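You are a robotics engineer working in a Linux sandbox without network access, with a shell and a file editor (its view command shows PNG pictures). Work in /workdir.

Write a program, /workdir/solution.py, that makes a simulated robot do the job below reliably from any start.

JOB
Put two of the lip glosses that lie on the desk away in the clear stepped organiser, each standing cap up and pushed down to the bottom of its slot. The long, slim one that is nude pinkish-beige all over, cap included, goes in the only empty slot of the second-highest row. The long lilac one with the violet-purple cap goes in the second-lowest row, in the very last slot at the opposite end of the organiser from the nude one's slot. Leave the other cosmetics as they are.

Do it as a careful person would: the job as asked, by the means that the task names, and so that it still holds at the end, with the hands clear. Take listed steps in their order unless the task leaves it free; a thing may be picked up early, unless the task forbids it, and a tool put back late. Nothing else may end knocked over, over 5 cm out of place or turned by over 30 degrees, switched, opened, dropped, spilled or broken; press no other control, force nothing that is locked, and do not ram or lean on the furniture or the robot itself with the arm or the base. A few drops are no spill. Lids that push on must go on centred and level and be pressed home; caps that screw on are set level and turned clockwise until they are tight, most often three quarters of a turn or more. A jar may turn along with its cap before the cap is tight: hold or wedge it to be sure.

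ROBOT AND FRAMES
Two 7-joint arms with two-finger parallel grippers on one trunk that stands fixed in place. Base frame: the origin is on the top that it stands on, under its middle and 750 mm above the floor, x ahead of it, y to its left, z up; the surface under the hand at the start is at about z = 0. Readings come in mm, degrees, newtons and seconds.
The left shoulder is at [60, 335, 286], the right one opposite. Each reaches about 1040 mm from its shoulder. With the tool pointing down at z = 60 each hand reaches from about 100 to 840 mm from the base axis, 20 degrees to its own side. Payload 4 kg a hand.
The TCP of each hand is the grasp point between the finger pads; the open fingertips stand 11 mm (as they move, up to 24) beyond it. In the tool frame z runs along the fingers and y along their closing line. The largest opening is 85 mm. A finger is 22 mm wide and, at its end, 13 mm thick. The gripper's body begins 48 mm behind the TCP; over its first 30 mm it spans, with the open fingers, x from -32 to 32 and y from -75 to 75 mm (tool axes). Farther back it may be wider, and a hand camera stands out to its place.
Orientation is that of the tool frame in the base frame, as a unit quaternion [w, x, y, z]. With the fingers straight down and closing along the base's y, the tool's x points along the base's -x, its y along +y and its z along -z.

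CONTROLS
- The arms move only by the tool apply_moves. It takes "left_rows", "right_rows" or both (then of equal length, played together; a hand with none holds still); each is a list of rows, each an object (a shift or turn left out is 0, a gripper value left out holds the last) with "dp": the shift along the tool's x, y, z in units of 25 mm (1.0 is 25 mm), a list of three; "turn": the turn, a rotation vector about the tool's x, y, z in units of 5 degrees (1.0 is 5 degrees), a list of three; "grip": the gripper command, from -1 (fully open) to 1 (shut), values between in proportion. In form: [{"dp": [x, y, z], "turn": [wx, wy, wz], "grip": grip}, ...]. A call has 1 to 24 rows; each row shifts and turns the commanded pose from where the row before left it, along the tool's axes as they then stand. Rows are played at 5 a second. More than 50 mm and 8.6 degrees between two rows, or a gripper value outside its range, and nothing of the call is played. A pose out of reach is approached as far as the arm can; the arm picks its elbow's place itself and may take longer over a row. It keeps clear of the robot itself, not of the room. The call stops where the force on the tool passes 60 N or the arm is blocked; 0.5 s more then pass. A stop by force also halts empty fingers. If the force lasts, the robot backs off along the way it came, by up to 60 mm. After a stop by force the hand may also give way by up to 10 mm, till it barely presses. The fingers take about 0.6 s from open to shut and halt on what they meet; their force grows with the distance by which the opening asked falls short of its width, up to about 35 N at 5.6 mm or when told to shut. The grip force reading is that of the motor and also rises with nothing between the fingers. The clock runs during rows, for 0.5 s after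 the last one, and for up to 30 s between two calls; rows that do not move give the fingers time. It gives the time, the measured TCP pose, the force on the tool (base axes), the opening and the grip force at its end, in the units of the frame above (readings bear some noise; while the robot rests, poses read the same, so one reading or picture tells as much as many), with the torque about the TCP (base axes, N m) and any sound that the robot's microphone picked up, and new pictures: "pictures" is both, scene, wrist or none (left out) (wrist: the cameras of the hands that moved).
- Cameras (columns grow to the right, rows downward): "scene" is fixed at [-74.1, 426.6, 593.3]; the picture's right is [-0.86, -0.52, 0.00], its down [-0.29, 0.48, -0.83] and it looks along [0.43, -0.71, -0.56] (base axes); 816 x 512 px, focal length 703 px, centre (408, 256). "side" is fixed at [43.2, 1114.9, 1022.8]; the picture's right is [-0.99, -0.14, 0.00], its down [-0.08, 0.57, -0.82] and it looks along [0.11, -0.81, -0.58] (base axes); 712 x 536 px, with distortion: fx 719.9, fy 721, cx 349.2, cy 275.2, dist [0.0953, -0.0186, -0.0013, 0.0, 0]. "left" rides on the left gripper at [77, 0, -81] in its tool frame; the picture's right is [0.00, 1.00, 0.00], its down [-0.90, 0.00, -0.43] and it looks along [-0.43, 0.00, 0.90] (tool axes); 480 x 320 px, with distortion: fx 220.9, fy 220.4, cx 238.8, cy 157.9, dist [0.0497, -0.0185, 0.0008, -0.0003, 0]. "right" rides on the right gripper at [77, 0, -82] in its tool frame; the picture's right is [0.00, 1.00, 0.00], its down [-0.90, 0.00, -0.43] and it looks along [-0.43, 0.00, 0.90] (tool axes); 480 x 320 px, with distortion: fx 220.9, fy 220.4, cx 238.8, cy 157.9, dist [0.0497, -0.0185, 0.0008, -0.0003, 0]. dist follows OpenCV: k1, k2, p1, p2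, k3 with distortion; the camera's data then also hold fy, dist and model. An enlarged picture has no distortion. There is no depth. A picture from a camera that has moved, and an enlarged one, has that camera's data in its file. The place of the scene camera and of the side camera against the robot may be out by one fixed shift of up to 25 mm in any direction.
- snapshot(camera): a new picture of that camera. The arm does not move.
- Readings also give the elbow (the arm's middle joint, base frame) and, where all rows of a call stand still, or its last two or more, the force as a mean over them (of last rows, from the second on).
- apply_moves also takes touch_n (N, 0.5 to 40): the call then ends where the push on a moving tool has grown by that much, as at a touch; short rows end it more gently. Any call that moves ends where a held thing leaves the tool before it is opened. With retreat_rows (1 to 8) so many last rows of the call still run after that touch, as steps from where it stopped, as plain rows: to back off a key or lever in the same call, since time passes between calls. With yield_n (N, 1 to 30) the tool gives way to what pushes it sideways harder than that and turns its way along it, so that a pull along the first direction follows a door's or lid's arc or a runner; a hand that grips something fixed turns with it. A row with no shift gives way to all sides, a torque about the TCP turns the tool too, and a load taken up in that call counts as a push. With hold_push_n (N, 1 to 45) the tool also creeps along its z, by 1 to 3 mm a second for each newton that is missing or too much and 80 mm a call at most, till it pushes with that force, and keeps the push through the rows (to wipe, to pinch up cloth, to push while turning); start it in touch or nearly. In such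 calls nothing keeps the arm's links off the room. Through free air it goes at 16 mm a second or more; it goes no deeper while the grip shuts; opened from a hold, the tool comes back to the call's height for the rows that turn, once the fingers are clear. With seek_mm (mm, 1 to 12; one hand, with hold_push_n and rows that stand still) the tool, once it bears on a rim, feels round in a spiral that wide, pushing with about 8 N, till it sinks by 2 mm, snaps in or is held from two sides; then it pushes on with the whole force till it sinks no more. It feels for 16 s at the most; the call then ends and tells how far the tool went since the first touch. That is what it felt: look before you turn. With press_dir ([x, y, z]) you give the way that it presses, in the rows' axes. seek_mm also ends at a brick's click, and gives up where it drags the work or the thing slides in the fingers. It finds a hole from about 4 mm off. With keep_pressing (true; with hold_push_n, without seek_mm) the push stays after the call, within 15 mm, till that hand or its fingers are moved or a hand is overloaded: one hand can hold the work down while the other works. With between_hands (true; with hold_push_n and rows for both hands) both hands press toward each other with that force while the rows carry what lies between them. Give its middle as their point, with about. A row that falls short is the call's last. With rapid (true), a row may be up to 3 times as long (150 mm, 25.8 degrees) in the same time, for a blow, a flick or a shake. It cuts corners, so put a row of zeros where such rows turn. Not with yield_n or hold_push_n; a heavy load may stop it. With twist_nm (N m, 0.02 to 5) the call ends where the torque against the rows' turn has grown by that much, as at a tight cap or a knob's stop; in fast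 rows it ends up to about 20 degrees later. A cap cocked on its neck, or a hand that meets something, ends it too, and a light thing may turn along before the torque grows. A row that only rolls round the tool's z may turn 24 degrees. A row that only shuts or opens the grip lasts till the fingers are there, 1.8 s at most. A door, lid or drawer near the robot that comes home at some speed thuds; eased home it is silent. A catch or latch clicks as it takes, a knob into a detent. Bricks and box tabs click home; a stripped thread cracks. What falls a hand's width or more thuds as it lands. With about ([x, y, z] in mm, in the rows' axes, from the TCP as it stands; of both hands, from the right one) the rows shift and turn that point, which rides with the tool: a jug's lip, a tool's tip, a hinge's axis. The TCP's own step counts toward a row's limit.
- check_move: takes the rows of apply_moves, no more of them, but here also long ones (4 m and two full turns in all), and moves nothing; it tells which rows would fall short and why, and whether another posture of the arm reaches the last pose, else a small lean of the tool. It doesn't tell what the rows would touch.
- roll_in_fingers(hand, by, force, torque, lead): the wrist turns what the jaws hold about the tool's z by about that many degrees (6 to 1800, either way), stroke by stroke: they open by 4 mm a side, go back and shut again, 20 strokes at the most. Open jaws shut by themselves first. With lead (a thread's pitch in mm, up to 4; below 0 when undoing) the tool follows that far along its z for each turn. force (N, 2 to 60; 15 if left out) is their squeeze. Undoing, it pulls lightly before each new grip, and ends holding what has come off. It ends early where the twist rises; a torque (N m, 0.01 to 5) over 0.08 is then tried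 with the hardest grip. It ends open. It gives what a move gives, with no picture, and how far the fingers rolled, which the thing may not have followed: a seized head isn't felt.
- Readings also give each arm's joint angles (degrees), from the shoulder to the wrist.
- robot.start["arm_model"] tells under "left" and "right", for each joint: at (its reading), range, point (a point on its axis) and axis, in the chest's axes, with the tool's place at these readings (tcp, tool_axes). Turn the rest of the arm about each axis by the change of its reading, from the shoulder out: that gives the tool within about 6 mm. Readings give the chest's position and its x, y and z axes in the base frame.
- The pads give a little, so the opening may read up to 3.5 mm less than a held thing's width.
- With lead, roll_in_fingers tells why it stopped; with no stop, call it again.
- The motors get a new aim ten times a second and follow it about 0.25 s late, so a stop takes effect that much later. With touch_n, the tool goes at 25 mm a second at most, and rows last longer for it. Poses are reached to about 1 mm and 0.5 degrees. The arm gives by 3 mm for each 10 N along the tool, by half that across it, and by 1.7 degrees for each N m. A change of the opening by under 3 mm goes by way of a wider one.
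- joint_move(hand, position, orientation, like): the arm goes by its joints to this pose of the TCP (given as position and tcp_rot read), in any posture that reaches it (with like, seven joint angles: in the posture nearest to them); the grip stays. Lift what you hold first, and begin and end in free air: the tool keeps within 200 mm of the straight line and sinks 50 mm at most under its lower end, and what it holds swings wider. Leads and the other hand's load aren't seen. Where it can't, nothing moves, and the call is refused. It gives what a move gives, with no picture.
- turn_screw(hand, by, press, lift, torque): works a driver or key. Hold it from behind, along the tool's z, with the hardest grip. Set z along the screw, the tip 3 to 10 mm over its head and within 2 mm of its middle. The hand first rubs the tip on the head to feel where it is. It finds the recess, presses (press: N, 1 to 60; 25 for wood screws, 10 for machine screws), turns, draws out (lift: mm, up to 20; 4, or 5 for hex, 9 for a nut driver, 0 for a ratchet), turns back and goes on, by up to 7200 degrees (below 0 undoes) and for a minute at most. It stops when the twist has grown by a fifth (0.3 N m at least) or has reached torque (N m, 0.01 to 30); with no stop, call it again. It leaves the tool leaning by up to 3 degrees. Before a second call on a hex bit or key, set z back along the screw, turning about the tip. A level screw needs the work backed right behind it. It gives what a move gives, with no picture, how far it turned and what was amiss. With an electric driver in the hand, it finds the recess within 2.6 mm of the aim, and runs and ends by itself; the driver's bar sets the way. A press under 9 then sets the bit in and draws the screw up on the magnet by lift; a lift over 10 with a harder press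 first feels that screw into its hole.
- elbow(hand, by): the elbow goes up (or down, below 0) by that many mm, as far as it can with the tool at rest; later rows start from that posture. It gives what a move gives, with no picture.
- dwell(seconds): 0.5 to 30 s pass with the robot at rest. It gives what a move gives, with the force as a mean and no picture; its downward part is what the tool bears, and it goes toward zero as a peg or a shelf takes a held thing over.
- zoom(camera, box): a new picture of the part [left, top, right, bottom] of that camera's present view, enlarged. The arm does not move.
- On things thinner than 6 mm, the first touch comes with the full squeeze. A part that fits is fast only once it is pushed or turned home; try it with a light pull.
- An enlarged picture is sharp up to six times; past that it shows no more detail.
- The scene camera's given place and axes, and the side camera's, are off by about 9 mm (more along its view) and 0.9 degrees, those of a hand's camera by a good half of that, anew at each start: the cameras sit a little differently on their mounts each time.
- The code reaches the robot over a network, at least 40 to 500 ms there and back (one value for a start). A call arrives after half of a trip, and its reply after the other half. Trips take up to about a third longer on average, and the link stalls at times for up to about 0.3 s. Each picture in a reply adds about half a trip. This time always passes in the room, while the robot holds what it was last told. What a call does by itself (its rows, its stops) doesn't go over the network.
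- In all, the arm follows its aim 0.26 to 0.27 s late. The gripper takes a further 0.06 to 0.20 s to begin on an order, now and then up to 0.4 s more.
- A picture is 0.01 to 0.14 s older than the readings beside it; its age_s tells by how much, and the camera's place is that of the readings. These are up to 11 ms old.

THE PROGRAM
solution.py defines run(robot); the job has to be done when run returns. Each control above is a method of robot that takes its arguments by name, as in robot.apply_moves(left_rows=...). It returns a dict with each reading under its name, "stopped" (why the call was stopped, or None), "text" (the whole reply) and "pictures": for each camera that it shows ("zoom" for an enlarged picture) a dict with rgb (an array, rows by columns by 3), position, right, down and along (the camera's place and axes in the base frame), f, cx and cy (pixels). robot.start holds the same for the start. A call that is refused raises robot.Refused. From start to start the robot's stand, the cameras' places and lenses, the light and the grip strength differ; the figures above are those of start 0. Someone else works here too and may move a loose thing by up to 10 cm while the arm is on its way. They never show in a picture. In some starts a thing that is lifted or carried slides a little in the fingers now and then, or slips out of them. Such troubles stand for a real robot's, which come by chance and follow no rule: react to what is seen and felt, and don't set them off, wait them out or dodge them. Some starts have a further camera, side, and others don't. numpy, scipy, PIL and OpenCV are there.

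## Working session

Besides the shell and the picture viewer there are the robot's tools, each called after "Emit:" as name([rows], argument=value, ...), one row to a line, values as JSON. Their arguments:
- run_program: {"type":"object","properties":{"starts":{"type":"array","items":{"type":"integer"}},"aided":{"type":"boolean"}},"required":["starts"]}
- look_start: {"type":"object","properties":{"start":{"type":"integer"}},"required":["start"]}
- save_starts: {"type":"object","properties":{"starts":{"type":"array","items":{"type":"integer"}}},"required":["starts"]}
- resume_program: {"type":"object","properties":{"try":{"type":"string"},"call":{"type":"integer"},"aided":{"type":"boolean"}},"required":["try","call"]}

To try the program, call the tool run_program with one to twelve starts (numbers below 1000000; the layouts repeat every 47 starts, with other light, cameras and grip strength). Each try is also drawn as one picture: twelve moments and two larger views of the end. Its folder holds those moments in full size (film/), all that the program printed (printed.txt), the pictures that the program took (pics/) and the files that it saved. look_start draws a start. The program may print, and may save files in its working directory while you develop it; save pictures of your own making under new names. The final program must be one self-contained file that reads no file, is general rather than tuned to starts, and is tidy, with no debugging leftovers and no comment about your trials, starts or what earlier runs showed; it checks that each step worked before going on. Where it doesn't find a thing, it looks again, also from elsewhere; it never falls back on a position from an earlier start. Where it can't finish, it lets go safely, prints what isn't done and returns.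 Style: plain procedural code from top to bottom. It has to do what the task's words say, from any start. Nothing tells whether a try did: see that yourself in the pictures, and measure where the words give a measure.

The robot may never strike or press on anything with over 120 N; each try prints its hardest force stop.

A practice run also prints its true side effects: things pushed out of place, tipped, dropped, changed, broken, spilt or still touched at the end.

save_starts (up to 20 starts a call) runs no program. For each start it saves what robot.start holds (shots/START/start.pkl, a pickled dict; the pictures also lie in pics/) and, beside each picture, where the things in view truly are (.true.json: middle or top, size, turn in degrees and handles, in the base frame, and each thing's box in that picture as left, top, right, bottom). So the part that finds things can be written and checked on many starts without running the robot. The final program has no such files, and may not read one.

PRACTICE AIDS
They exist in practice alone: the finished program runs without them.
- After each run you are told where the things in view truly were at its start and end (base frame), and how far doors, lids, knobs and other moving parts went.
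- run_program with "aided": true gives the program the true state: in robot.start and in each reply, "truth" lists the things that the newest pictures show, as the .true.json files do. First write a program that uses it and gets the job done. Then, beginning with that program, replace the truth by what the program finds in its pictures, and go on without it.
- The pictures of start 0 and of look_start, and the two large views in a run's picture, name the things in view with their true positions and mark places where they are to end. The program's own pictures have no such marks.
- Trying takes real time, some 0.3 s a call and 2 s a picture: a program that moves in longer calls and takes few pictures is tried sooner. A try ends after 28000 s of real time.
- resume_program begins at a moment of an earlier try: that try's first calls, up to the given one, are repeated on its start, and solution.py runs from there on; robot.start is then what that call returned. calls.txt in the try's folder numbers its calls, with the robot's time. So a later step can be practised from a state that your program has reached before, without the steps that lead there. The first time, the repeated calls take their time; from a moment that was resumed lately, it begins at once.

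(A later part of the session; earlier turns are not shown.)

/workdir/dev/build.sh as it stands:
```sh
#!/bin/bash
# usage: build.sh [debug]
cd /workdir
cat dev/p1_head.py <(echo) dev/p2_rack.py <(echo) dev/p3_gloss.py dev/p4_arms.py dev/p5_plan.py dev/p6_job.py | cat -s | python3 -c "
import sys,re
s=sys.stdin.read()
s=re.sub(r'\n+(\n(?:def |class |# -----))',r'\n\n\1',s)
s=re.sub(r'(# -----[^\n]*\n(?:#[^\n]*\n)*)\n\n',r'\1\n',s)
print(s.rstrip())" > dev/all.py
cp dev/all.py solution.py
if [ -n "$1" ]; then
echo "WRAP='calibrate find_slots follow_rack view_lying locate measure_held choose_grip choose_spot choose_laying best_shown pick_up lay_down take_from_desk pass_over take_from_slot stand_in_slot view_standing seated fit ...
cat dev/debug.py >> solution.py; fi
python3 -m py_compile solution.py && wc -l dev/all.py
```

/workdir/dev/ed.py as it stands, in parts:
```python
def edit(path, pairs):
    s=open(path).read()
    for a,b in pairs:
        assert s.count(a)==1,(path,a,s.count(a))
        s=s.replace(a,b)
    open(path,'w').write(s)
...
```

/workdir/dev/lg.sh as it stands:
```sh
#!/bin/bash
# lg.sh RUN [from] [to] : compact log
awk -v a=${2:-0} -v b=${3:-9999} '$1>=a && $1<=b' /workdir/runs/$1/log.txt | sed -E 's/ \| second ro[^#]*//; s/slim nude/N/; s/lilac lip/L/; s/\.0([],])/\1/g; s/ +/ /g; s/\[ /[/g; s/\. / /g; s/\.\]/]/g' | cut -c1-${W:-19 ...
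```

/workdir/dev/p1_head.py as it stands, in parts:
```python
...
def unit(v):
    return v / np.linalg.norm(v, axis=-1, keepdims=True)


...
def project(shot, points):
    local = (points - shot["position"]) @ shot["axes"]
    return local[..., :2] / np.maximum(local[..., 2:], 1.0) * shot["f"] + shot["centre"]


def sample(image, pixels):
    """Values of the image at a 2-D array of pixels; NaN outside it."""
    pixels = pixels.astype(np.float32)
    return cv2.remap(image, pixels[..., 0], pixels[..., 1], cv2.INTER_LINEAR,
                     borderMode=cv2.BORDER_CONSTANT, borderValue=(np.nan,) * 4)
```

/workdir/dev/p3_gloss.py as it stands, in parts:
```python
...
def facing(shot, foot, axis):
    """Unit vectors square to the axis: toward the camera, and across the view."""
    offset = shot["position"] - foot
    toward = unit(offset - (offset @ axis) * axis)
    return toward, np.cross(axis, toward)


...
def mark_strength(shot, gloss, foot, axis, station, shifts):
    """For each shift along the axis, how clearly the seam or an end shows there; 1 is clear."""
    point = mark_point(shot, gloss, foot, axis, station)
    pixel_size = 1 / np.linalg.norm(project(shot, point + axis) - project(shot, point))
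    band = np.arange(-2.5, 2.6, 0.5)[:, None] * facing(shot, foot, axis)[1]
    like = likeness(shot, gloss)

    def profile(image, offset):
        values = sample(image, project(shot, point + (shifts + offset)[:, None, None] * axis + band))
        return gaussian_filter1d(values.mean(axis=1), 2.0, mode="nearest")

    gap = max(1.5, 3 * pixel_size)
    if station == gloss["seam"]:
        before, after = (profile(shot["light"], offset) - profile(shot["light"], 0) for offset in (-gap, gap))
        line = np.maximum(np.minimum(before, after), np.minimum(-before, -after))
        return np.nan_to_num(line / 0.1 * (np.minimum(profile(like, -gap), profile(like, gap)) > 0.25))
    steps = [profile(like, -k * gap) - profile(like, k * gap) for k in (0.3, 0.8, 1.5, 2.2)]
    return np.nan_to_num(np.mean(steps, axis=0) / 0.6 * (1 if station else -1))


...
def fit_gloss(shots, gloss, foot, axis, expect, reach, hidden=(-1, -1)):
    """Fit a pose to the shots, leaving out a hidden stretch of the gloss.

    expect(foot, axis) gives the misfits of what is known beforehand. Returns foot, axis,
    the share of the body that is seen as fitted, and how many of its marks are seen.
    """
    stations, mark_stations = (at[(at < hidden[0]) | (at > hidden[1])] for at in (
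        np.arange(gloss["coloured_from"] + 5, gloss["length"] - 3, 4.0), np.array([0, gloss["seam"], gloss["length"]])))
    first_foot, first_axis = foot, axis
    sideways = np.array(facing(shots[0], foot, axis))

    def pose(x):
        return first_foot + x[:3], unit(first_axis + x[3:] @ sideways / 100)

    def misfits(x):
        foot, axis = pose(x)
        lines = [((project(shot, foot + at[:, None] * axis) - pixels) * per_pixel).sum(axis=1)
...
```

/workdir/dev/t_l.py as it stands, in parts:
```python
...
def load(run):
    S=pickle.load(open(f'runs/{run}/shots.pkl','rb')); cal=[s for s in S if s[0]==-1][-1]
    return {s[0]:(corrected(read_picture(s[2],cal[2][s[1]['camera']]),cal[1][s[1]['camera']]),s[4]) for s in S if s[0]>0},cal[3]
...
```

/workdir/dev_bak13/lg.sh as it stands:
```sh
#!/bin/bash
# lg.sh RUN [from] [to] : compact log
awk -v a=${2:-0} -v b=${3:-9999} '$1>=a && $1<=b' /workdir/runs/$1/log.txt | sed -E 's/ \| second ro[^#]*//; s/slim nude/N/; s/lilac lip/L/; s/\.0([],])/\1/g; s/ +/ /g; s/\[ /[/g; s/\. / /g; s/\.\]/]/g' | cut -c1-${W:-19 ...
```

View /workdir/runs/014_start21/film.png

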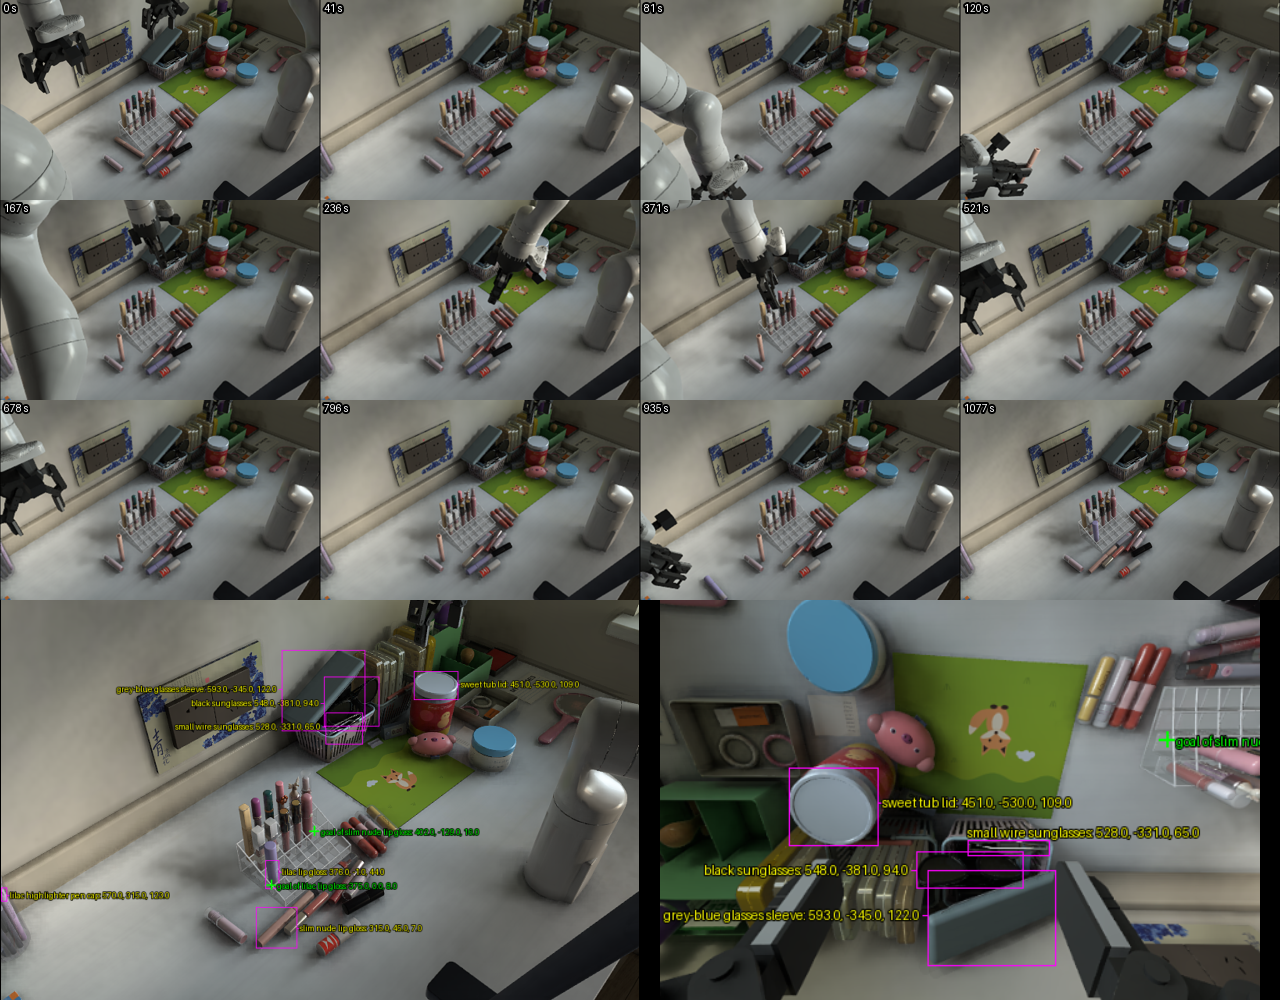

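```bash
cd /workdir; W=230 dev/lg.sh 014_start21 58 76; python3 dev/events.py 014_start21 014_start23 | head -40
```

```text
 58 120.4  l 21 [379.6 241.6 120.6] w 13.2 F [-0.6 0.8 -0.1] q [-67 65 -75 124 29 37 71] # N [380, 238, 98] y180.0 t45 | L [266, -5, 8] y-6.0 t89## 
 59 124.0  r 14 [379.1 80.2 259.3] w 85.1 F [0 0.4 -0.5] q [-16 38 -72 111 10 22 132] # N [380, 238, 98] y180.0 t45 | L [266, -5, 8] y-6.0 t89## 
 60 125.3  r 1 [379.1 80 259.1] w 28.4 F [1.4 -0.4 -0.4] q [-16 38 -72 111 10 22 132] # N [380, 238, 98] y180.0 t45 | L [266, -5, 8] y-6.0 t89## 
 61 126.9  r 5 [379.1 133.2 202.2] w 28.4 F [1.1 -0.8 -0.1] q [0 42 -59 110 13 12 128] # N [380, 238, 98] y180.0 t45 | L [266, -5, 8] y-6.0 t89## 
 63 126.9 > fit_gloss = ([379.8 267.3 69.1], [-0.005 -0.704 0.71 ], 0.82, 5.75) [0.1s]
 63 126.9 > measure_held = None [0.1s] (([-54.6 -0.1 18.3], [1 0.004 -0.004]))
 64 129.3  r 5 [378.9 158.6 179.5] w 28.4 F [0 0.2 -0.3] q [6 45 -54 108 14 9 127] # N [380, 238, 98] y180.0 t45 | L [266, -5, 8] y-6.0 t89## 
 65 131.9  r 10 [378.6 176.4 159.8] w 28.4 F [-0.5 -0.1 -0.2] q [10 47 -51 107 15 6 126] # N [380, 238, 98] y180.0 t45 | L [266, -5, 8] y-6.0 t89## 
 66 133.3  r 2 [378.5 176.4 160.6] w 13.0 F [0.1 -0.5 -0.5] q [10 47 -51 107 15 7 126] # N [380, 238, 98] y180.0 t44 | L [266, -5, 8] y-6.0 t89## 
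 67 134.5  l 1 [379.6 241.7 120.6] w 29.2 F [-0.2 -0.2 0.2] q [-67 65 -75 124 28 37 72] # N [380, 238, 98] y180.0 t44 | L [266, -5, 8] y-6.0 t89## 
 68 136.4  l 7 [378.9 326.6 206.1] w 29.2 F [-0.8 -0.3 0.3] q [-81 62 -88 113 20 61 78] # N [380, 238, 97] y180.0 t44 | L [266, -5, 8] y-6.0 t89## 
 68 136.4 > pass_over = None [0.1s]
 69 139.0  r 10 [361.2 77.7 197.4] w 0.1 F [-0.9 -0.4 0.1] q [35 36 -31 83 19 66 112] # N [362, 70, 42] y-180.0 t1 | L [266, -5, 8] y-6.0 t89## 
 69 139.0 ! stand_in_slot SETBACK it slipped out of the fingers
 70 140.2  r 1 [361.1 77.8 197.4] w 18.8 F [0.1 0.2 0.1] q [35 36 -31 83 19 66 112] # N [362, 71, 42] y-180.0 t0 | L [266, -5, 8] y-6.0 t89## 
 71 142.0  r 6 [361.4 77.2 247.3] w 18.8 F [0.3 0.7 -0.3] q [35 33 -32 78 17 74 114] # N [362, 71, 42] y-180.0 t0 | L [266, -5, 8] y-6.0 t89## 
 72 146.8  l 21 [390.4 399.3 299.7] w 29.2 F [0.1 -0.1 0.8] q [-66 50 -111 101 47 98 134] # N [362, 71, 42] y-180.0 t0 | L [266, -5, 8] y-6.0 t89## 
 73 148.4  r 5 [371.8 -64.7 210.2] w 18.8 F [0.2 1.2 0.2] q [13 28 -35 95 11 68 130] # N [362, 71, 42] y-180.0 t0 | L [266, -5, 8] y-6.0 t89## 
 74 148.4 > follow_rack = True [0.1s] rack [388.2 -64.6 0.7]
 75 149.9  r 1 [371.8 -64.4 210 ] w 85.5 F [-0.6 -0.9 -0.2] q [13 28 -35 95 11 68 130] # N [362, 71, 42] y-180.0 t0 | L [266, -5, 8] y-6.0 t89## 
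 76 152.3  r 9 [305.8 -104.5 210.7] w 85.5 F [-0.7 0.3 0.6] q [6 2 -43 128 15 35 146] # N [362, 71, 42] y-180.0 t0 | L [266, -5, 8] y-6.0 t89## 
== 014_start21
  69 r sl LOST 5.7s after grip at [378 176 161], hand now [361 78 197], thing [362 70 42] y-180.0 t1.0
   ! 69 it slipped out of the fingers
   ! 129 it was not found
   ! 181 it was not found
   ! 237 it was not found
   ! 285 it was not found
   ! 337 it was not found
   ! 385 it was not found
   ! 441 it was not found
   ! 493 it was not found
   ! 545 it was not found
  589 l li LOST 1.6s after grip at [364 228 26], hand now [364 227 61], thing [364 230 8] y-93.0 t89.0
   ! 589 it slipped out of the fingers
== 014_start23
  41 l sl LOST 4.1s after grip at [320 70 26], hand now [318 221 60], thing [361 131 7] y-93.0 t90.0
   ! 41 it slipped out of the fingers
  70 l sl LOST 4.1s after grip at [321 133 26], hand now [324 283 63], thing [355 212 7] y-95.0 t90.0
   ! 70 it slipped out of the fingers
  100 l sl LOST 6.5s after grip at [368 212 26], hand now [380 301 121], thing [360 324 7] y-170.0 t90.0
   ! 100 it slipped out of the fingers
  184 l li slid 5.3s after grip: dist 25->27 tilt 88.0->92.0 hand [349 284 60] w15.5
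  226 r li slid 18.1s after grip: dist 67->69 tilt 1.0->2.0 hand [375 50 142] w18.0
   ! 250 it would not go down into its slot
  255 r li slid 61.8s after grip: dist 69->69 tilt 66.0->69.0 hand [400 252 46] w18.0
   ! 256 the wall is in the way
```

```bash
cd /workdir; W=230 dev/lg.sh 014_start23 205 258
```

```text
205 402.9  r 15 [379.2 153 252.9] w 85.2 F [-0.2 0.4 0.3] q [0 40 -63 103 14 22 124] # N [402, -79, 58] y-177.0 t0 | L [380, 293, 103] y163.0 t44## 
206 404.1  r 1 [379 153 252.9] w 34.5 F [0 0.7 0.4] q [0 40 -63 103 14 22 124] # N [402, -79, 58] y-177.0 t0 | L [380, 293, 103] y163.0 t44## 
207 405.7  r 5 [380.5 205.5 192.9] w 34.5 F [0.3 -0.1 1.1] q [13 45 -52 100 17 14 120] # N [402, -79, 58] y-177.0 t0 | L [380, 293, 103] y163.0 t44## 
209 405.7 > fit_gloss = ([379.2 317.6 78.7], [-0.009 -0.697 0.717], 1.00, 3) [0.1s]
209 405.7 > measure_held = None [0.1s] (([-28.7 0.6 16.4], [1 0.01 -0.015]))
210 408.1  r 4 [377.6 226.5 171.6] w 34.5 F [-0.1 -0.2 0 ] q [18 46 -47 100 18 10 118] # N [402, -79, 58] y-177.0 t0 | L [380, 293, 103] y163.0 t44## 
211 410.9  r 11 [377.6 247.3 152.7] w 34.5 F [-0.5 0.5 -0.1] q [22 49 -44 97 19 9 117] # N [402, -79, 58] y-177.0 t0 | L [380, 293, 103] y163.0 t44## 
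212 411.9  r 2 [378.3 246.6 150.7] w 34.5 F [0.3 -0.4 0 ] q [22 49 -45 98 19 8 118] # N [402, -79, 58] y-177.0 t0 | L [380, 293, 103] y163.0 t44## 
213 413.4  r 2 [378.3 246.6 150.7] w 18.0 F [-0.3 0 0 ] q [22 50 -45 98 19 8 118] # N [402, -79, 58] y-177.0 t0 | L [380, 293, 103] y163.0 t44## 
214 414.4  l 1 [379.8 308.7 110.6] w 35.5 F [-0.1 -0.1 -1.6] q [-76 76 -83 119 39 53 68] # N [402, -79, 58] y-177.0 t0 | L [380, 293, 103] y163.0 t44## 
215 416.6  l 8 [381 394.5 195 ] w 35.5 F [0.2 -0.5 0.2] q [-84 72 -92 105 29 74 77] # N [402, -79, 58] y-177.0 t0 | L [380, 293, 103] y163.0 t44## 
215 416.6 > pass_over = None [0.2s]
216 419.1  r 9 [360.8 127.9 156.4] w 18.0 F [0.3 0.4 -0.6] q [42 43 -28 77 21 66 109] # N [402, -79, 58] y-177.0 t0 | L [362, 127, 88] y158.0 t1## 
217 419.1 > follow_rack = True [0.1s] rack [388.7 -14.2 0.8]
218 423.2  r 5 [360.5 50.2 154.3] w 18.0 F [-1.3 0.8 0.4] q [33 36 -30 91 20 58 113] # N [402, -79, 58] y-177.0 t0 | L [361, 50, 86] y159.0 t1## 
219 423.2 > follow_rack = True [0.1s] rack [388.5 -14.1 0.8]
220 425.2  l 6 [379.8 428.3 230.4] w 35.5 F [-0.2 -0.2 0 ] q [-86 71 -95 98 26 82 79] # N [402, -79, 58] y-177.0 t0 | L [361, 50, 86] y159.0 t1## 
221 427.3  l 7 [359.9 206.1 211 ] w 35.5 F [-0.6 0.7 -0.2] q [-76 92 -89 124 23 44 74] # N [402, -79, 58] y-177.0 t0 | L [361, 50, 86] y159.0 t1## 
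222 428.5  l 1 [359.7 206.1 210.9] w 85.2 F [-0.8 0.7 -0.6] q [-76 92 -89 124 23 44 74] # N [402, -79, 58] y-177.0 t0 | L [361, 50, 86] y159.0 t1## 
224 428.5 > fit_gloss = ([361.4 51.1 66.3], [-0.014 -0.008 1 ], 0.83, 1.32) [0.1s]
224 428.5 > measure_held = None [0.1s] (([-1.1 0.4 87.8], [0.016 -0.004 -1 ]))
225 430.5  r 5 [376.5 50 141.9] w 18.0 F [0.3 -0.4 0 ] q [32 39 -30 89 20 58 114] # N [402, -79, 58] y-177.0 t0 | L [376, 50, 74] y158.0 t2## 
226 431.5  r 2 [375 50.4 141.9] w 18.0 F [0.2 -0.5 -0.5] q [32 39 -29 89 20 58 114] # N [402, -79, 58] y-177.0 t0 | L [374, 49, 73] y158.0 t2## 
227 434.6  r 12 [374.5 49.9 112.3] w 18.0 F [0.1 0.3 1.4] q [33 41 -28 91 22 54 112] # N [402, -79, 58] y-177.0 t0 | L [374, 49, 44] y158.0 t1## stopped in row 12 (right hand): the force on the tool changed by as much as was asked
228 436.1  r 4 [375.4 50 141.8] w 18.0 F [0.3 -0.7 -0.6] q [32 39 -30 89 21 59 113] # N [402, -79, 58] y-177.0 t0 | L [375, 49, 73] y158.0 t2## 
229 437.1  r 2 [361.8 50.2 141.4] w 18.0 F [0 -0.9 -0.3] q [32 38 -30 92 20 57 113] # N [402, -79, 58] y-177.0 t0 | L [362, 50, 73] y159.0 t1## 
230 437.1 > follow_rack = True [0.0s] rack [388.5 -14.4 0.9]
231 438.3  r 2 [362.3 49.7 141.8] w 18.0 F [0.5 -0.3 -0.5] q [32 38 -30 91 20 58 112] # N [402, -79, 58] y-177.0 t0 | L [362, 48, 73] y158.0 t2## 
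232 438.3 > follow_rack = True [0.0s] rack [388.7 -14.3 0.8]
233 439.5  l 2 [361.8 206.1 209.9] w 85.2 F [-1.1 -0.3 0.8] q [-76 92 -89 124 23 44 74] # N [402, -79, 58] y-177.0 t0 | L [362, 49, 74] y158.0 t2## 
235 439.5 > fit_gloss = ([361.1 49.1 56.6], [0.026 0.007 1 ], 0.89, 1.38) [0.1s]
235 439.5 > measure_held = None [0.1s] (([0 0.3 85.4], [-0.008 -0.001 -1 ]))
236 441.3  r 4 [372.9 49.9 140.1] w 18.0 F [-0.2 -0.3 -0.7] q [33 38 -29 91 22 57 112] # N [402, -79, 58] y-177.0 t0 | L [374, 49, 72] y158.0 t1## 
237 442.3  r 2 [374.1 49.4 140.3] w 18.0 F [0 -0.1 0.2] q [32 38 -30 91 22 56 112] # N [402, -79, 58] y-177.0 t0 | L [376, 49, 72] y158.0 t1## 
238 445.1  r 12 [374.2 49.7 112.4] w 18.0 F [-0.4 0.7 0.4] q [33 40 -29 93 23 53 111] # N [402, -79, 58] y-177.0 t0 | L [375, 49, 44] y158.0 t0## stopped in row 11 (right hand): the force on the tool changed by as much as was aske
239 446.5  r 4 [374.2 51 140.4] w 18.0 F [0.3 0.4 -1.1] q [32 38 -30 90 22 57 112] # N [402, -79, 58] y-177.0 t0 | L [375, 50, 72] y158.0 t1## 
240 447.5  r 2 [359.9 50.4 139.6] w 18.0 F [-0.9 0.6 -1.3] q [33 37 -30 93 22 55 110] # N [402, -79, 58] y-177.0 t0 | L [361, 50, 71] y158.0 t0## 
241 447.5 > follow_rack = True [0.1s] rack [388.5 -14.3 0.8]
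242 448.8  r 2 [361.5 48.6 139 ] w 18.0 F [-0.2 0.2 -1.7] q [33 37 -30 93 22 55 110] # N [402, -79, 58] y-177.0 t0 | L [363, 48, 71] y159.0 t1## 
243 448.8 > follow_rack = True [0.1s] rack [388.6 -14.3 0.9]
244 450.0  l 2 [363.1 204.3 210 ] w 85.2 F [0.6 0.7 0 ] q [-75 92 -89 124 23 44 74] # N [402, -79, 58] y-177.0 t0 | L [363, 48, 71] y159.0 t1## 
246 450.0 > fit_gloss = ([364 48.7 51.8], [-0.028 -0 1 ], 0.94, 1.39) [0.0s]
246 450.0 > measure_held = None [0.1s] (([-1.1 0.2 87.3], [0.012 -0.002 -1 ]))
247 451.7  r 4 [375.9 50.3 141.5] w 18.0 F [0.2 -0.6 -1.3] q [31 39 -30 89 21 58 113] # N [402, -79, 58] y-177.0 t0 | L [375, 50, 73] y158.0 t1## 
248 452.7  r 2 [374.5 50.2 141.3] w 18.0 F [-0.6 -0.1 -0.7] q [32 38 -30 90 21 58 113] # N [402, -79, 58] y-177.0 t0 | L [375, 50, 73] y158.0 t1## 
249 455.8  r 12 [374.8 50.3 112.4] w 18.0 F [0.6 0.8 0 ] q [32 41 -29 92 23 54 112] # N [402, -79, 58] y-177.0 t0 | L [375, 50, 44] y159.0 t1## stopped in row 12 (right hand): the force on the tool changed by as much as was asked;
250 457.2  r 4 [373.9 50.2 142 ] w 18.0 F [-0.4 -0.1 -0.5] q [32 38 -31 90 22 58 112] # N [402, -79, 58] y-177.0 t0 | L [374, 50, 73] y158.0 t1## 
250 457.2 ! stand_in_slot SETBACK it would not go down into its slot
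251 462.6  l 24 [389.4 399.6 299.6] w 85.2 F [-0.4 -0.1 -0.5] q [-64 53 -113 101 48 101 131] # N [402, -79, 58] y-177.0 t0 | L [374, 50, 73] y158.0 t1## 
252 463.4  l 1 [389.4 399.6 299.5] w 85.2 F [0.5 0 0.5] q [-64 53 -113 101 48 101 131] # N [402, -79, 58] y-177.0 t0 | L [374, 50, 73] y158.0 t1## 
252 463.4 > choose_laying = ([397.9 252.9 45.7], arr) [0.2s]
253 466.2  r 10 [373.9 252.7 141.6] w 18.0 F [-0.4 -0.3 -1.4] q [53 60 -28 42 24 82 109] # N [402, -77, 58] y-178.0 t0 | L [374, 252, 73] y158.0 t1## 
254 470.6  r 19 [398.3 253.2 119.2] w 18.0 F [0 0.6 0.6] q [11 77 -57 73 -16 42 103] # N [402, -77, 58] y-178.0 t0 | L [367, 306, 90] y75.0 t66## 
255 475.2  r 20 [400 252.4 45.7] w 18.0 F [-0.8 -0.3 1.4] q [12 84 -55 71 -16 40 109] # N [402, -77, 58] y-178.0 t0 | L [368, 307, 19] y71.0 t69## 
256 476.2  r 1 [400 252.3 45.4] w 31.3 F [-0.5 -0.1 0.2] q [12 84 -55 71 -16 40 109] # N [402, -77, 58] y-178.0 t0 | L [367, 309, 8] y33.0 t89## 
256 476.2 > lay_down = None [0.2s]
256 476.2 ! view_standing SETBACK the wall is in the way
256 476.2 > put_away = False [6.0s]
```

```bash
cd /workdir; cat dev/show.py; python3 dev/show.py 014_start23 223 224; grep -h "measure_held" runs/014_start*/log.txt | grep -v "\[1\. \|\[ 1\. " | cut -c1-120; cat dev/t_h.py
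```

```text
import sys,pickle,numpy as np
from PIL import Image, ImageDraw
run=sys.argv[1]; ns=[int(a) for a in sys.argv[2:]]
S={s[0]:s for s in pickle.load(open(f'/workdir/runs/{run}/shots.pkl','rb'))}
if not ns: print(list(S)); sys.exit()
c=min(len(ns),3 if len(ns)!=4 else 2); W=Image.new('RGB',(480*c,320*((len(ns)+c-1)//c)))
for i,n in enumerate(ns):
    a=S[n][2]['rgb'].astype(float); a=(a*min(2.5,220/np.percentile(a,98))).clip(0,255).astype(np.uint8)
    im=Image.fromarray(a); ImageDraw.Draw(im).text((3,3),f"{n} {S[n][1]['camera']} f={S[n][2]['f']:.0f}",fill=(255,255,0)); W.paste(im,(i%c*480,i//c*320))
W.save('/workdir/pics/m.png')
 85  176.4    > measure_held = None [0.1s] (([ -1.6  -1.1 129. ], [ 0.009  0.008 -1.   ]))
161  314.9    > measure_held = None [0.1s] (([-1.7 -0.6 99.2], [ 0.01   0.004 -1.   ]))
145  331.9    > measure_held = None [0.1s] (([  0.6  -0.4 129.1], [ 0.003  0.005 -1.   ]))
250  549.1    > measure_held = None [0.2s] (([ -1.6  -0.6 103.5], [ 0.011  0.006 -1.   ]))
 90  181.8    > measure_held = None [0.1s] (([  0.6  -2.1 131.5], [ 0.     0.009 -1.   ]))
225  448.9    > measure_held = None [0.1s] (([  0.5   0.1 100.2], [-0.002 -0.003 -1.   ]))
623 1025.0    > measure_held = None [0.1s] (([-27.    0.1  15.3], [0.998 0.001 0.062]))
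637 1046.7    > measure_held = None [0.1s] (([ -2.8   0.2 101.7], [ 0.025  0.001 -1.   ]))
147  287.2    > measure_held = None [0.1s] (([ -0.3  -0.7 127.5], [-0.001  0.007 -1.   ]))
224  428.5    > measure_held = None [0.1s] (([-1.1  0.4 87.8], [ 0.016 -0.004 -1.   ]))
235  439.5    > measure_held = None [0.1s] (([ 0.   0.3 85.4], [-0.008 -0.001 -1.   ]))
246  450.0    > measure_held = None [0.1s] (([-1.1  0.2 87.3], [ 0.012 -0.002 -1.   ]))
 78  156.4    > measure_held = None [0.1s] (([  0.6   0.1 127.4], [-0.006  0.001 -1.   ]))
151  292.2    > measure_held = None [0.1s] (([ -0.    0.4 101.2], [-0.006 -0.001 -1.   ]))
import sys; sys.path.insert(0,'dev')
from t_l import *
from multiprocessing import Pool
def job(run):
    S,rack=load(run); ks=sorted(S); out=[]
    for m in re.finditer(r'(\d+) +[\d.]+ +> fit_gloss = \(\[([^]]*)\], \[([^]]*)\][^\n]*\n *\d+ +[\d.]+ +> (measure_held|view_standing)',open(f'runs/{run}/log.txt').read()):
        k=int(m[1]); foot=np.array(m[2].split(),float); axis=unit(np.array(m[3].split(),float))
        t=S[k][1]; t=t if isinstance(t,list) else t['things']; T={x['name']:x for x in t}
        d,g,T,c=min(((np.linalg.norm(foot+c*axis-np.array(T[n]['centre'])),g,T[n],c) for n,g,c in (('slim nude lip gloss',NUDE,42),('lilac lip gloss',LILAC,36)) if n in T),key=lambda a:a[0])
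        if d>8: continue
        al=(np.array(T['centre'])-foot)@axis; f2=foot+(al-c)*axis
        sh=[S[ks[ks.index(k)-1]][0],S[k][0]]
        r=' '.join(f"{int(shot is sh[1])}/{at:.0f}:{-(project(shot,mark_point(shot,g,f2,axis,at))-px)@pp:.1f}({sg:.1f})" for shot,at,px,pp,sg in trace_marks(sh,g,f2,axis,np.array([0,g['seam'],g['length']]),8))
        out.append(f"{g['name'][:2]} {m[4][:6]} {'up' if axis[2]>.9 else 'of'} {run:12s} err {al-c:.1f} {r}")
    return out
with Pool(8) as p: R=sum(p.map(job,sys.argv[1:]),[])
print('\n'.join(sorted(R)))
```

View /workdir/pics/m.png

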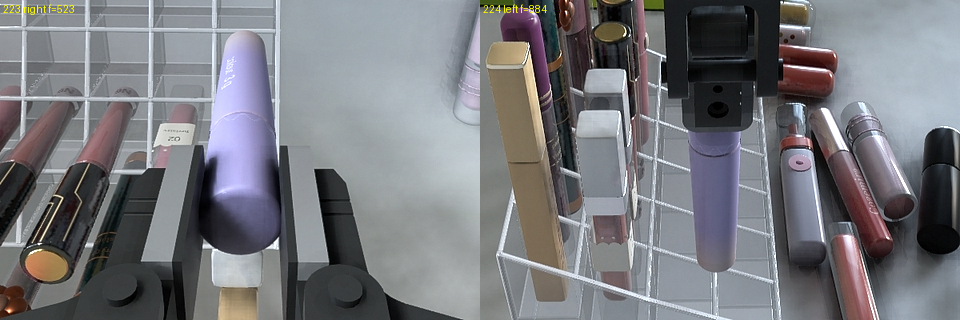

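```bash
cd /workdir; cat dev/t_l.py | head -40; cat > dev/t_tint.py <<'EOF'
import sys; sys.path.insert(0,'dev')
from t_l import *
import glob
np.set_printoptions(precision=2,suppress=True,linewidth=220)
for run in sorted(d.split('/')[-1] for d in glob.glob('runs/01[234]_start*')):
    try: S,rack=load(run)
    except Exception as e: continue
    ks=sorted(S)
    for m in re.finditer(r'(\d+) +[\d.]+ +> fit_gloss = \(\[([^]]*)\], \[([^]]*)\][^\n]*\n *\d+ +[\d.]+ +> (measure_held)',open(f'runs/{run}/log.txt').read()):
        k=int(m[1]); foot=np.array(m[2].split(),float); axis=unit(np.array(m[3].split(),float))
        t=S[k][1]; t=t if isinstance(t,list) else t['things']; T={x['name']:x for x in t}
        if 'lilac lip gloss' not in T or axis[2]<0.9: continue
        c=np.array(T['lilac lip gloss']['centre'])
        if np.linalg.norm(foot+36*axis-c)>20: continue
        f2=foot+((c-foot)@axis-36)*axis
        shot=S[k][0]; st=np.array([-3,2,5,8,12,16,20,26,40,55])
        pts=np.array([f2+s*axis+7.3*facing(shot,f2,axis)[0] for s in st])
        ti=sample(cv2.GaussianBlur(shot['tint'],(0,0),2),project(shot,pts[None]))[0]
        print(run[-7:],' '.join(f'{a:5.2f},{b:5.2f}' for a,b in ti))
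        break
EOF
python3 dev/t_tint.py
```

```text
import pickle,sys,re,os
exec(open('dev/all.py').read())
np.set_printoptions(precision=2,suppress=True,linewidth=200)
def load(run):
    S=pickle.load(open(f'runs/{run}/shots.pkl','rb')); cal=[s for s in S if s[0]==-1][-1]
    return {s[0]:(corrected(read_picture(s[2],cal[2][s[1]['camera']]),cal[1][s[1]['camera']]),s[4]) for s in S if s[0]>0},cal[3]
def pairs(run):
    S,rack=load(run); ks=sorted(S)
    for m in re.finditer(r'(\d+) +[\d.]+ +> view_lying = \(\(shot, shot\), \[([^]]*)\], \[([^]]*)\]',open(f'runs/{run}/log.txt').read()):
        k=int(m[1]); foot=np.array(m[2].split(),float); axis=unit(np.array(m[3].split(),float))
        t=S[k][1]; t=t if isinstance(t,list) else t['things']
        T={x['name']:x for x in t}
        best=min(((np.linalg.norm(foot+50*axis-np.array(T[n]['centre'])),g,T[n]) for n,g in (('slim nude lip gloss',NUDE),('lilac lip gloss',LILAC)) if n in T),key=lambda a:a[0])
        yield k,[S[ks[ks.index(k)-1]][0],S[k][0]],best[1],best[2],foot,axis
if __name__=='__main__':
    for k,sh,g,T,foot,axis in pairs('010_start7'):
        if g is LILAC: break
    print(T,[s['position'] for s in sh])
    c=lying_candidates(sh[1],g,(170,360),(0,200))[0]; print(c)
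    for w in (0.05,5):
        f,a,s,m=fit_gloss(sh,g,c[0]-57*c[1],c[1],lambda f,a:w*(ends_of(g,f,a)[:,2]-g['radii'][::2]),11.0); print(f,a,s,m)
        st=np.arange(23,93,4.)
        for shot in sh:
            at,px,pp=trace_middle(shot,g,f,a,st,4.0); print(((project(shot,f+at[:,None]*a)-px)*pp).sum(1))
        for shot,at,px,pp,sg in trace_marks(sh,g,f,a,np.array([0,62.5,96]),11): print(at,(project(shot,mark_point(shot,g,f,a,at))-px)@pp,sg)
start11 -0.00, 0.00  0.03, 0.00  0.08,-0.01  0.08, 0.01  0.07, 0.06  0.08, 0.11  0.07, 0.16  0.06, 0.21  0.08, 0.22  0.08, 0.21
start13 -0.00, 0.01  0.06, 0.02  0.08, 0.02  0.08, 0.06  0.08, 0.10  0.08, 0.14  0.08, 0.19  0.07, 0.23  0.08, 0.23  0.07, 0.23
start14 -0.02, 0.00  0.05, 0.01  0.10,-0.00  0.10, 0.02  0.09, 0.07  0.09, 0.12  0.09, 0.15  0.08, 0.21  0.08, 0.21  0.08, 0.19
start15 -0.00, 0.02  0.07, 0.02  0.09, 0.02  0.08, 0.06  0.08, 0.10  0.08, 0.15  0.09, 0.19  0.07, 0.23  0.08, 0.23  0.07, 0.22
_start8 -0.02, 0.02  0.06, 0.02  0.09, 0.03  0.08, 0.06  0.07, 0.10  0.07, 0.14  0.07, 0.19  0.07, 0.23  0.06, 0.23  0.07, 0.24
_start9 -0.01, 0.01  0.07, 0.00  0.10, 0.01  0.10, 0.05  0.09, 0.08  0.09, 0.13  0.08, 0.18  0.08, 0.21  0.09, 0.22  0.08, 0.21
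start17  0.00,-0.00  0.06,-0.01  0.10,-0.02  0.10, 0.01  0.09, 0.05  0.10, 0.10  0.09, 0.14  0.08, 0.19  0.07, 0.19  0.09, 0.18
start18 -0.02, 0.03  0.05, 0.03  0.07, 0.02  0.07, 0.06  0.06, 0.10  0.06, 0.14  0.05, 0.19  0.04, 0.23  0.03, 0.23  0.03, 0.24
start22  0.01,-0.01  0.06,-0.03  0.12,-0.03  0.11, 0.00  0.11, 0.05  0.10, 0.09  0.10, 0.14  0.09, 0.19  0.10, 0.20  0.10, 0.20
start33 -0.02, 0.03  0.04, 0.02  0.09, 0.01  0.09, 0.03  0.08, 0.07  0.08, 0.12  0.08, 0.16  0.07, 0.22  0.07, 0.21  0.07, 0.21
start43 -0.00, 0.01  0.08, 0.00  0.11,-0.01  0.11, 0.03  0.10, 0.07  0.10, 0.11  0.10, 0.16  0.09, 0.19  0.10, 0.21  0.09, 0.19
start46 -0.01, 0.02  0.04, 0.02  0.07, 0.02  0.07, 0.06  0.06, 0.10  0.06, 0.15  0.06, 0.19  0.05, 0.24  0.05, 0.25  0.04, 0.24
start16 -0.02, 0.03 -0.01, 0.03  0.07, 0.01  0.09, 0.02  0.08, 0.06  0.08, 0.10  0.08, 0.15  0.07, 0.21  0.07, 0.22  0.06, 0.21
start19 -0.01, 0.02  0.00, 0.02  0.09, 0.01  0.10, 0.02  0.09, 0.07  0.09, 0.12  0.08, 0.16  0.07, 0.22  0.06, 0.22  0.07, 0.22
start20 -0.01, 0.01  0.06, 0.01  0.11, 0.01  0.10, 0.04  0.08, 0.08  0.09, 0.13  0.09, 0.18  0.08, 0.22  0.07, 0.22  0.08, 0.22
start21 -0.01, 0.00  0.06,-0.00  0.10,-0.01  0.09, 0.03  0.08, 0.06  0.08, 0.11  0.07, 0.15  0.07, 0.21  0.07, 0.21  0.07, 0.20
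start23 -0.02, 0.02  0.01, 0.02  0.05, 0.02  0.06, 0.05  0.06, 0.10  0.05, 0.14  0.05, 0.19  0.04, 0.24  0.03, 0.24  0.03, 0.24
start38 -0.01, 0.01  0.08,-0.01  0.11,-0.00  0.11, 0.03  0.10, 0.06  0.10, 0.11  0.10, 0.16  0.09, 0.20  0.10, 0.21  0.09, 0.20
```

```bash
cd /workdir; cat dev/t_l2.py; cat dev/ed.py; ls runs | tr '\n' ' '
```

```text
import sys; sys.path.insert(0,'dev')
from t_l import *
from multiprocessing import Pool
def job(run):
    out=[]
    for k,sh,g,T,foot,axis in pairs(run):
        mid=foot+axis*(g['length']+g['coloured_from'])/2
        c=lying_candidates(sh[1],g,mid[0]+np.array([-90,90]),mid[1]+np.array([-90,90]))[0]
        d=c[1]*np.sign(c[1]@axis); H=lambda f,a:ends_of(g,f,a)[:,2]-g['radii'][::2]
        f,a,s,m=fit_gloss(sh,g,c[0]-(g['length']+g['coloured_from'])/2*d,d,lambda f,a:H(f,a)/20,11.0)
        f2,a2,s2,m2=fit_gloss(sh,g,f,a,lambda f,a:H(f,a)*5,5.0)
        res={}
        for shot,at,px,pp,sg in trace_marks(sh,g,f2,a2,np.array([0,g['seam'],g['length']]),11): res.setdefault(at,[]).append(-(project(shot,mark_point(shot,g,f2,a2,at))-px)@pp)
        off=np.array(T['centre'])-f2
        out.append(f"{g['name'][:2]} {run:12s} {k:3d} H {H(f,a).round(1)} share {s:.2f} {s2:.2f} m {m:.1f} truth z {T['centre'][2]} along {off@a2:.1f} side {np.cross(a2,off)[2]:.1f} marks "+' '.join(f"{k:.0f}:{np.mean(v):.1f}" for k,v in res.items()))
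    return out
runs=sys.argv[1:]
with Pool(8) as p: R=sum(p.map(job,runs),[])
print('\n'.join(sorted(R)))
def edit(path, pairs):
    s=open(path).read()
    for a,b in pairs:
        assert s.count(a)==1,(path,a,s.count(a))
        s=s.replace(a,b)
    open(path,'w').write(s)
def between(path,a,b):
    s=open(path).read(); i=s.index(a); return s[i:s.index(b,i)] if b else s[i:]
003_start0 004_start0 005_start0 005_start1 005_start2 005_start3 005_start4 005_start5 006_start1 006_start10 006_start24 006_start26 006_start6 006_start8 007_start0 008_start0 009_start1 009_start2 009_start3 009_start4 009_start5 009_start6 010_start10 010_start11 010_start12 010_start7 010_start8 010_start9 011_start0 012_start11 012_start13 012_start14 012_start15 012_start8 012_start9 013_start16 013_start17 013_start18 013_start19 013_start20 013_start21 013_start22 013_start23 013_start33 013_start38 013_start43 013_start46 014_start16 014_start19 014_start20 014_start21 014_start23 014_start38 
```

```bash
cd /workdir; python3 - <<'EOF'
exec(open('dev/ed.py').read())
edit('dev/p3_gloss.py',[
("""    return np.nan_to_num(np.mean(steps, axis=0) / 0.6 * (1 if station else -1))""",
 """    return np.nan_to_num(np.mean(steps, axis=0) / 0.6 * np.sign(station - gloss["seam"]))"""),
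("""    stations, mark_stations = (at[(at < hidden[0]) | (at > hidden[1])] for at in (
        np.arange(gloss["coloured_from"] + 5, gloss["length"] - 3, 4.0), np.array([0, gloss["seam"], gloss["length"]])))
""","""    stations = np.arange(gloss["coloured_from"] + 5, gloss["length"] - 3, 4.0)
    mark_stations = np.array([gloss["coloured_from"], gloss["seam"], gloss["length"]])
    stations, mark_stations = (at[(at < hidden[0]) | (at > hidden[1])] for at in (stations, mark_stations))
"""),
])
EOF
dev/build.sh debug
sed -i "s/np.array(\[0,g\['seam'\],g\['length'\]\])/np.array([g['coloured_from'],g['seam'],g['length']])/" dev/t_h.py dev/t_l2.py
sed -i 's/if d>8: continue/if d>20: continue/' dev/t_h.py
python3 dev/t_h.py $(ls runs | grep -E '^01[234]') | grep '^li' | cut -c1-170
```

```text
1184 dev/all.pymultiprocessing.pool.RemoteTraceback: 
"""
Traceback (most recent call last):
  File "/workdir/dev/t_h.py", line 5, in job
    S,rack=load(run); ks=sorted(S); out=[]
           ~~~~^^^^^
  File "/workdir/dev/t_l.py", line 5, in load
    S=pickle.load(open(f'runs/{run}/shots.pkl','rb')); cal=[s for s in S if s[0]==-1][-1]
                                                           ~~~~~~~~~~~~~~~~~~~~~~~~~~^^^^
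IndexError: list index out of range
"""

The above exception was the direct cause of the following exception:

Traceback (most recent call last):
  File "/workdir/dev/t_h.py", line 16, in <module>
    with Pool(8) as p: R=sum(p.map(job,sys.argv[1:]),[])
                             ~~~~~^^^^^^^^^^^^^^^^^^
IndexError: list index out of range
```

```bash
cd /workdir; GOOD=$(for r in $(ls runs | grep -E '^01[0234]'); do grep -q measure_held runs/$r/log.txt && echo $r; done); echo $GOOD > dev/good.txt
python3 dev/t_h.py $GOOD | grep '^li' | cut -c1-170 | grep -v view_s
```

```text
li measur of 010_start10  err 0.3 0/62:0.5(1.0) 0/95:0.9(0.7) 1/18:1.3(0.4) 1/95:2.2(1.0)
li measur of 010_start12  err 2.1 0/62:-0.7(1.0) 0/95:-0.3(1.0) 1/62:-0.4(1.0) 1/95:-2.8(1.0)
li measur of 010_start7   err -0.4 0/62:1.1(1.0) 0/95:1.6(0.8) 1/62:1.1(1.0) 1/95:0.2(1.0)
li measur of 012_start11  err -1.4 0/62:1.9(1.0) 0/95:1.8(1.0) 1/62:2.3(1.0) 1/95:-0.4(1.0)
li measur of 012_start13  err -1.6 0/62:0.9(1.0) 0/95:0.7(1.0) 1/62:3.7(1.0) 1/95:1.0(1.0)
li measur of 012_start14  err -1.5 0/62:1.2(1.0) 0/95:0.8(1.0) 1/62:3.3(1.0) 1/95:0.7(1.0)
li measur of 012_start15  err -0.4 0/18:0.5(0.4) 0/62:1.4(1.0) 0/95:1.4(1.0) 1/62:-0.0(1.0) 1/95:-1.4(1.0)
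li measur of 012_start8   err -1.0 0/62:1.4(1.0) 0/95:0.5(1.0) 1/62:2.5(1.0) 1/95:-0.4(1.0)
li measur of 012_start9   err -1.3 0/62:0.6(1.0) 0/95:0.5(1.0) 1/62:3.6(1.0) 1/95:0.6(1.0)
li measur of 013_start17  err -1.4 0/62:1.6(1.0) 0/95:1.1(0.8) 1/62:2.6(1.0) 1/95:-0.0(1.0)
li measur of 013_start18  err 0.1 0/18:-1.8(0.5) 0/62:0.2(1.0) 0/95:0.3(1.0) 1/62:0.7(1.0) 1/95:-1.4(1.0)
li measur of 013_start22  err -1.1 0/62:2.2(1.0) 0/95:1.2(1.0) 1/62:1.6(1.0) 1/95:-0.5(1.0)
li measur of 013_start33  err -0.2 0/18:2.6(0.5) 0/62:1.5(1.0) 0/95:1.3(1.0) 1/62:-0.1(1.0) 1/95:-1.4(1.0)
li measur of 013_start43  err -0.0 0/62:0.2(1.0) 0/95:0.2(0.9) 1/62:1.0(1.0) 1/95:-1.3(1.0)
li measur of 013_start46  err -0.1 0/18:0.6(0.5) 0/62:1.0(1.0) 0/95:0.4(1.0) 1/62:0.6(1.0) 1/95:-1.4(1.0)
li measur of 014_start16  err 0.1 0/62:0.7(1.0) 0/95:0.8(1.0) 1/62:-0.2(1.0) 1/95:-2.0(1.0)
li measur of 014_start19  err -2.0 0/62:2.0(1.0) 0/95:0.9(1.0) 1/62:4.1(1.0) 1/95:0.9(1.0)
li measur of 014_start20  err -0.8 0/62:1.2(1.0) 0/95:1.2(1.0) 1/62:1.6(1.0) 1/95:-0.6(1.0)
li measur of 014_start21  err -1.4 0/18:3.1(0.5) 0/62:0.8(1.0) 0/95:0.7(1.0) 1/62:3.2(1.0) 1/95:0.4(1.0)
li measur of 014_start23  err -1.4 0/18:-0.9(0.5) 0/62:1.5(1.0) 0/95:0.7(1.0) 1/95:1.9(1.0)
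li measur of 014_start38  err 0.2 0/62:-0.4(1.0) 0/95:-0.2(0.9) 1/62:1.0(1.0) 1/95:-1.1(1.0)
li measur up 010_start10  err -0.6 0/18:3.0(0.6) 1/18:2.9(0.4) 1/62:0.7(1.0)
li measur up 010_start12  err -0.6 0/18:3.0(0.7) 1/18:-0.8(0.4) 1/62:0.5(1.0)
li measur up 010_start7   err -2.2 0/18:1.8(0.7) 0/62:1.9(0.5) 0/95:-0.1(0.5) 1/18:3.9(0.4) 1/62:2.3(1.0)
li measur up 012_start11  err -2.7 0/18:2.9(0.7) 1/18:3.7(0.5) 1/62:2.6(1.0)
li measur up 012_start13  err -1.5 0/18:3.9(0.7) 1/18:3.0(0.4) 1/62:1.5(1.0)
li measur up 012_start14  err -1.8 0/18:4.5(0.6) 1/18:3.6(0.5) 1/62:1.7(1.0)
li measur up 012_start15  err -1.8 0/18:-0.1(0.8) 1/18:1.6(0.5) 1/62:1.9(1.0)
li measur up 012_start15  err -14.6 0/18:0.4(0.7) 1/18:2.2(0.4) 1/62:1.5(1.0)
li measur up 012_start8   err -1.4 0/18:3.3(0.7) 1/18:0.2(0.5) 1/62:1.3(1.0)
li measur up 012_start9   err -1.3 0/18:2.5(0.6) 0/62:2.4(0.6) 1/18:1.7(0.5) 1/62:0.6(1.0)
li measur up 013_start17  err -2.2 0/18:4.1(0.6) 1/18:3.9(0.4) 1/62:2.2(1.0)
li measur up 013_start18  err -1.0 0/18:0.3(0.7) 1/18:1.6(0.5) 1/62:1.1(1.0)
li measur up 013_start22  err -1.4 0/18:2.2(0.7) 0/95:-1.0(0.7) 1/18:2.9(0.4) 1/62:1.3(1.0)
li measur up 013_start33  err -1.6 0/18:-0.3(0.7) 1/18:3.0(0.4) 1/62:1.6(1.0)
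li measur up 013_start43  err -1.4 0/18:1.8(0.7) 0/62:1.6(0.6) 1/18:3.3(0.4) 1/62:1.3(1.0)
li measur up 013_start46  err -1.3 0/18:-0.7(0.7) 0/95:-1.1(0.4) 1/18:0.1(0.5) 1/62:1.2(1.0)
li measur up 014_start16  err -2.3 0/18:-0.1(0.6) 1/18:3.8(0.5) 1/62:2.3(1.0)
li measur up 014_start19  err -2.7 0/18:2.6(0.7) 0/62:3.4(0.6) 1/18:3.5(0.5) 1/62:2.2(1.0)
li measur up 014_start20  err -1.6 0/18:0.9(0.7) 0/95:-1.0(0.5) 1/18:2.1(0.5) 1/62:1.6(1.0)
li measur up 014_start21  err -1.7 0/18:2.9(0.6) 0/62:1.6(0.5) 1/18:3.2(0.5) 1/62:1.7(1.0)
li measur up 014_start23  err -16.3 0/18:-0.5(0.8) 0/95:0.4(0.5) 1/18:-0.8(0.5) 1/62:0.9(1.0)
li measur up 014_start23  err -16.8 0/18:-1.1(0.9) 0/95:-0.2(0.4) 1/18:1.8(0.5) 1/62:0.9(1.0)
li measur up 014_start23  err -18.6 0/18:1.4(0.9) 0/62:2.8(0.5) 0/95:-0.5(0.5) 1/18:1.6(0.5) 1/62:0.7(1.0)
li measur up 014_start38  err -0.9 0/18:1.8(0.6) 0/62:1.3(0.5) 1/18:1.7(0.4) 1/62:0.8(1.0)
```

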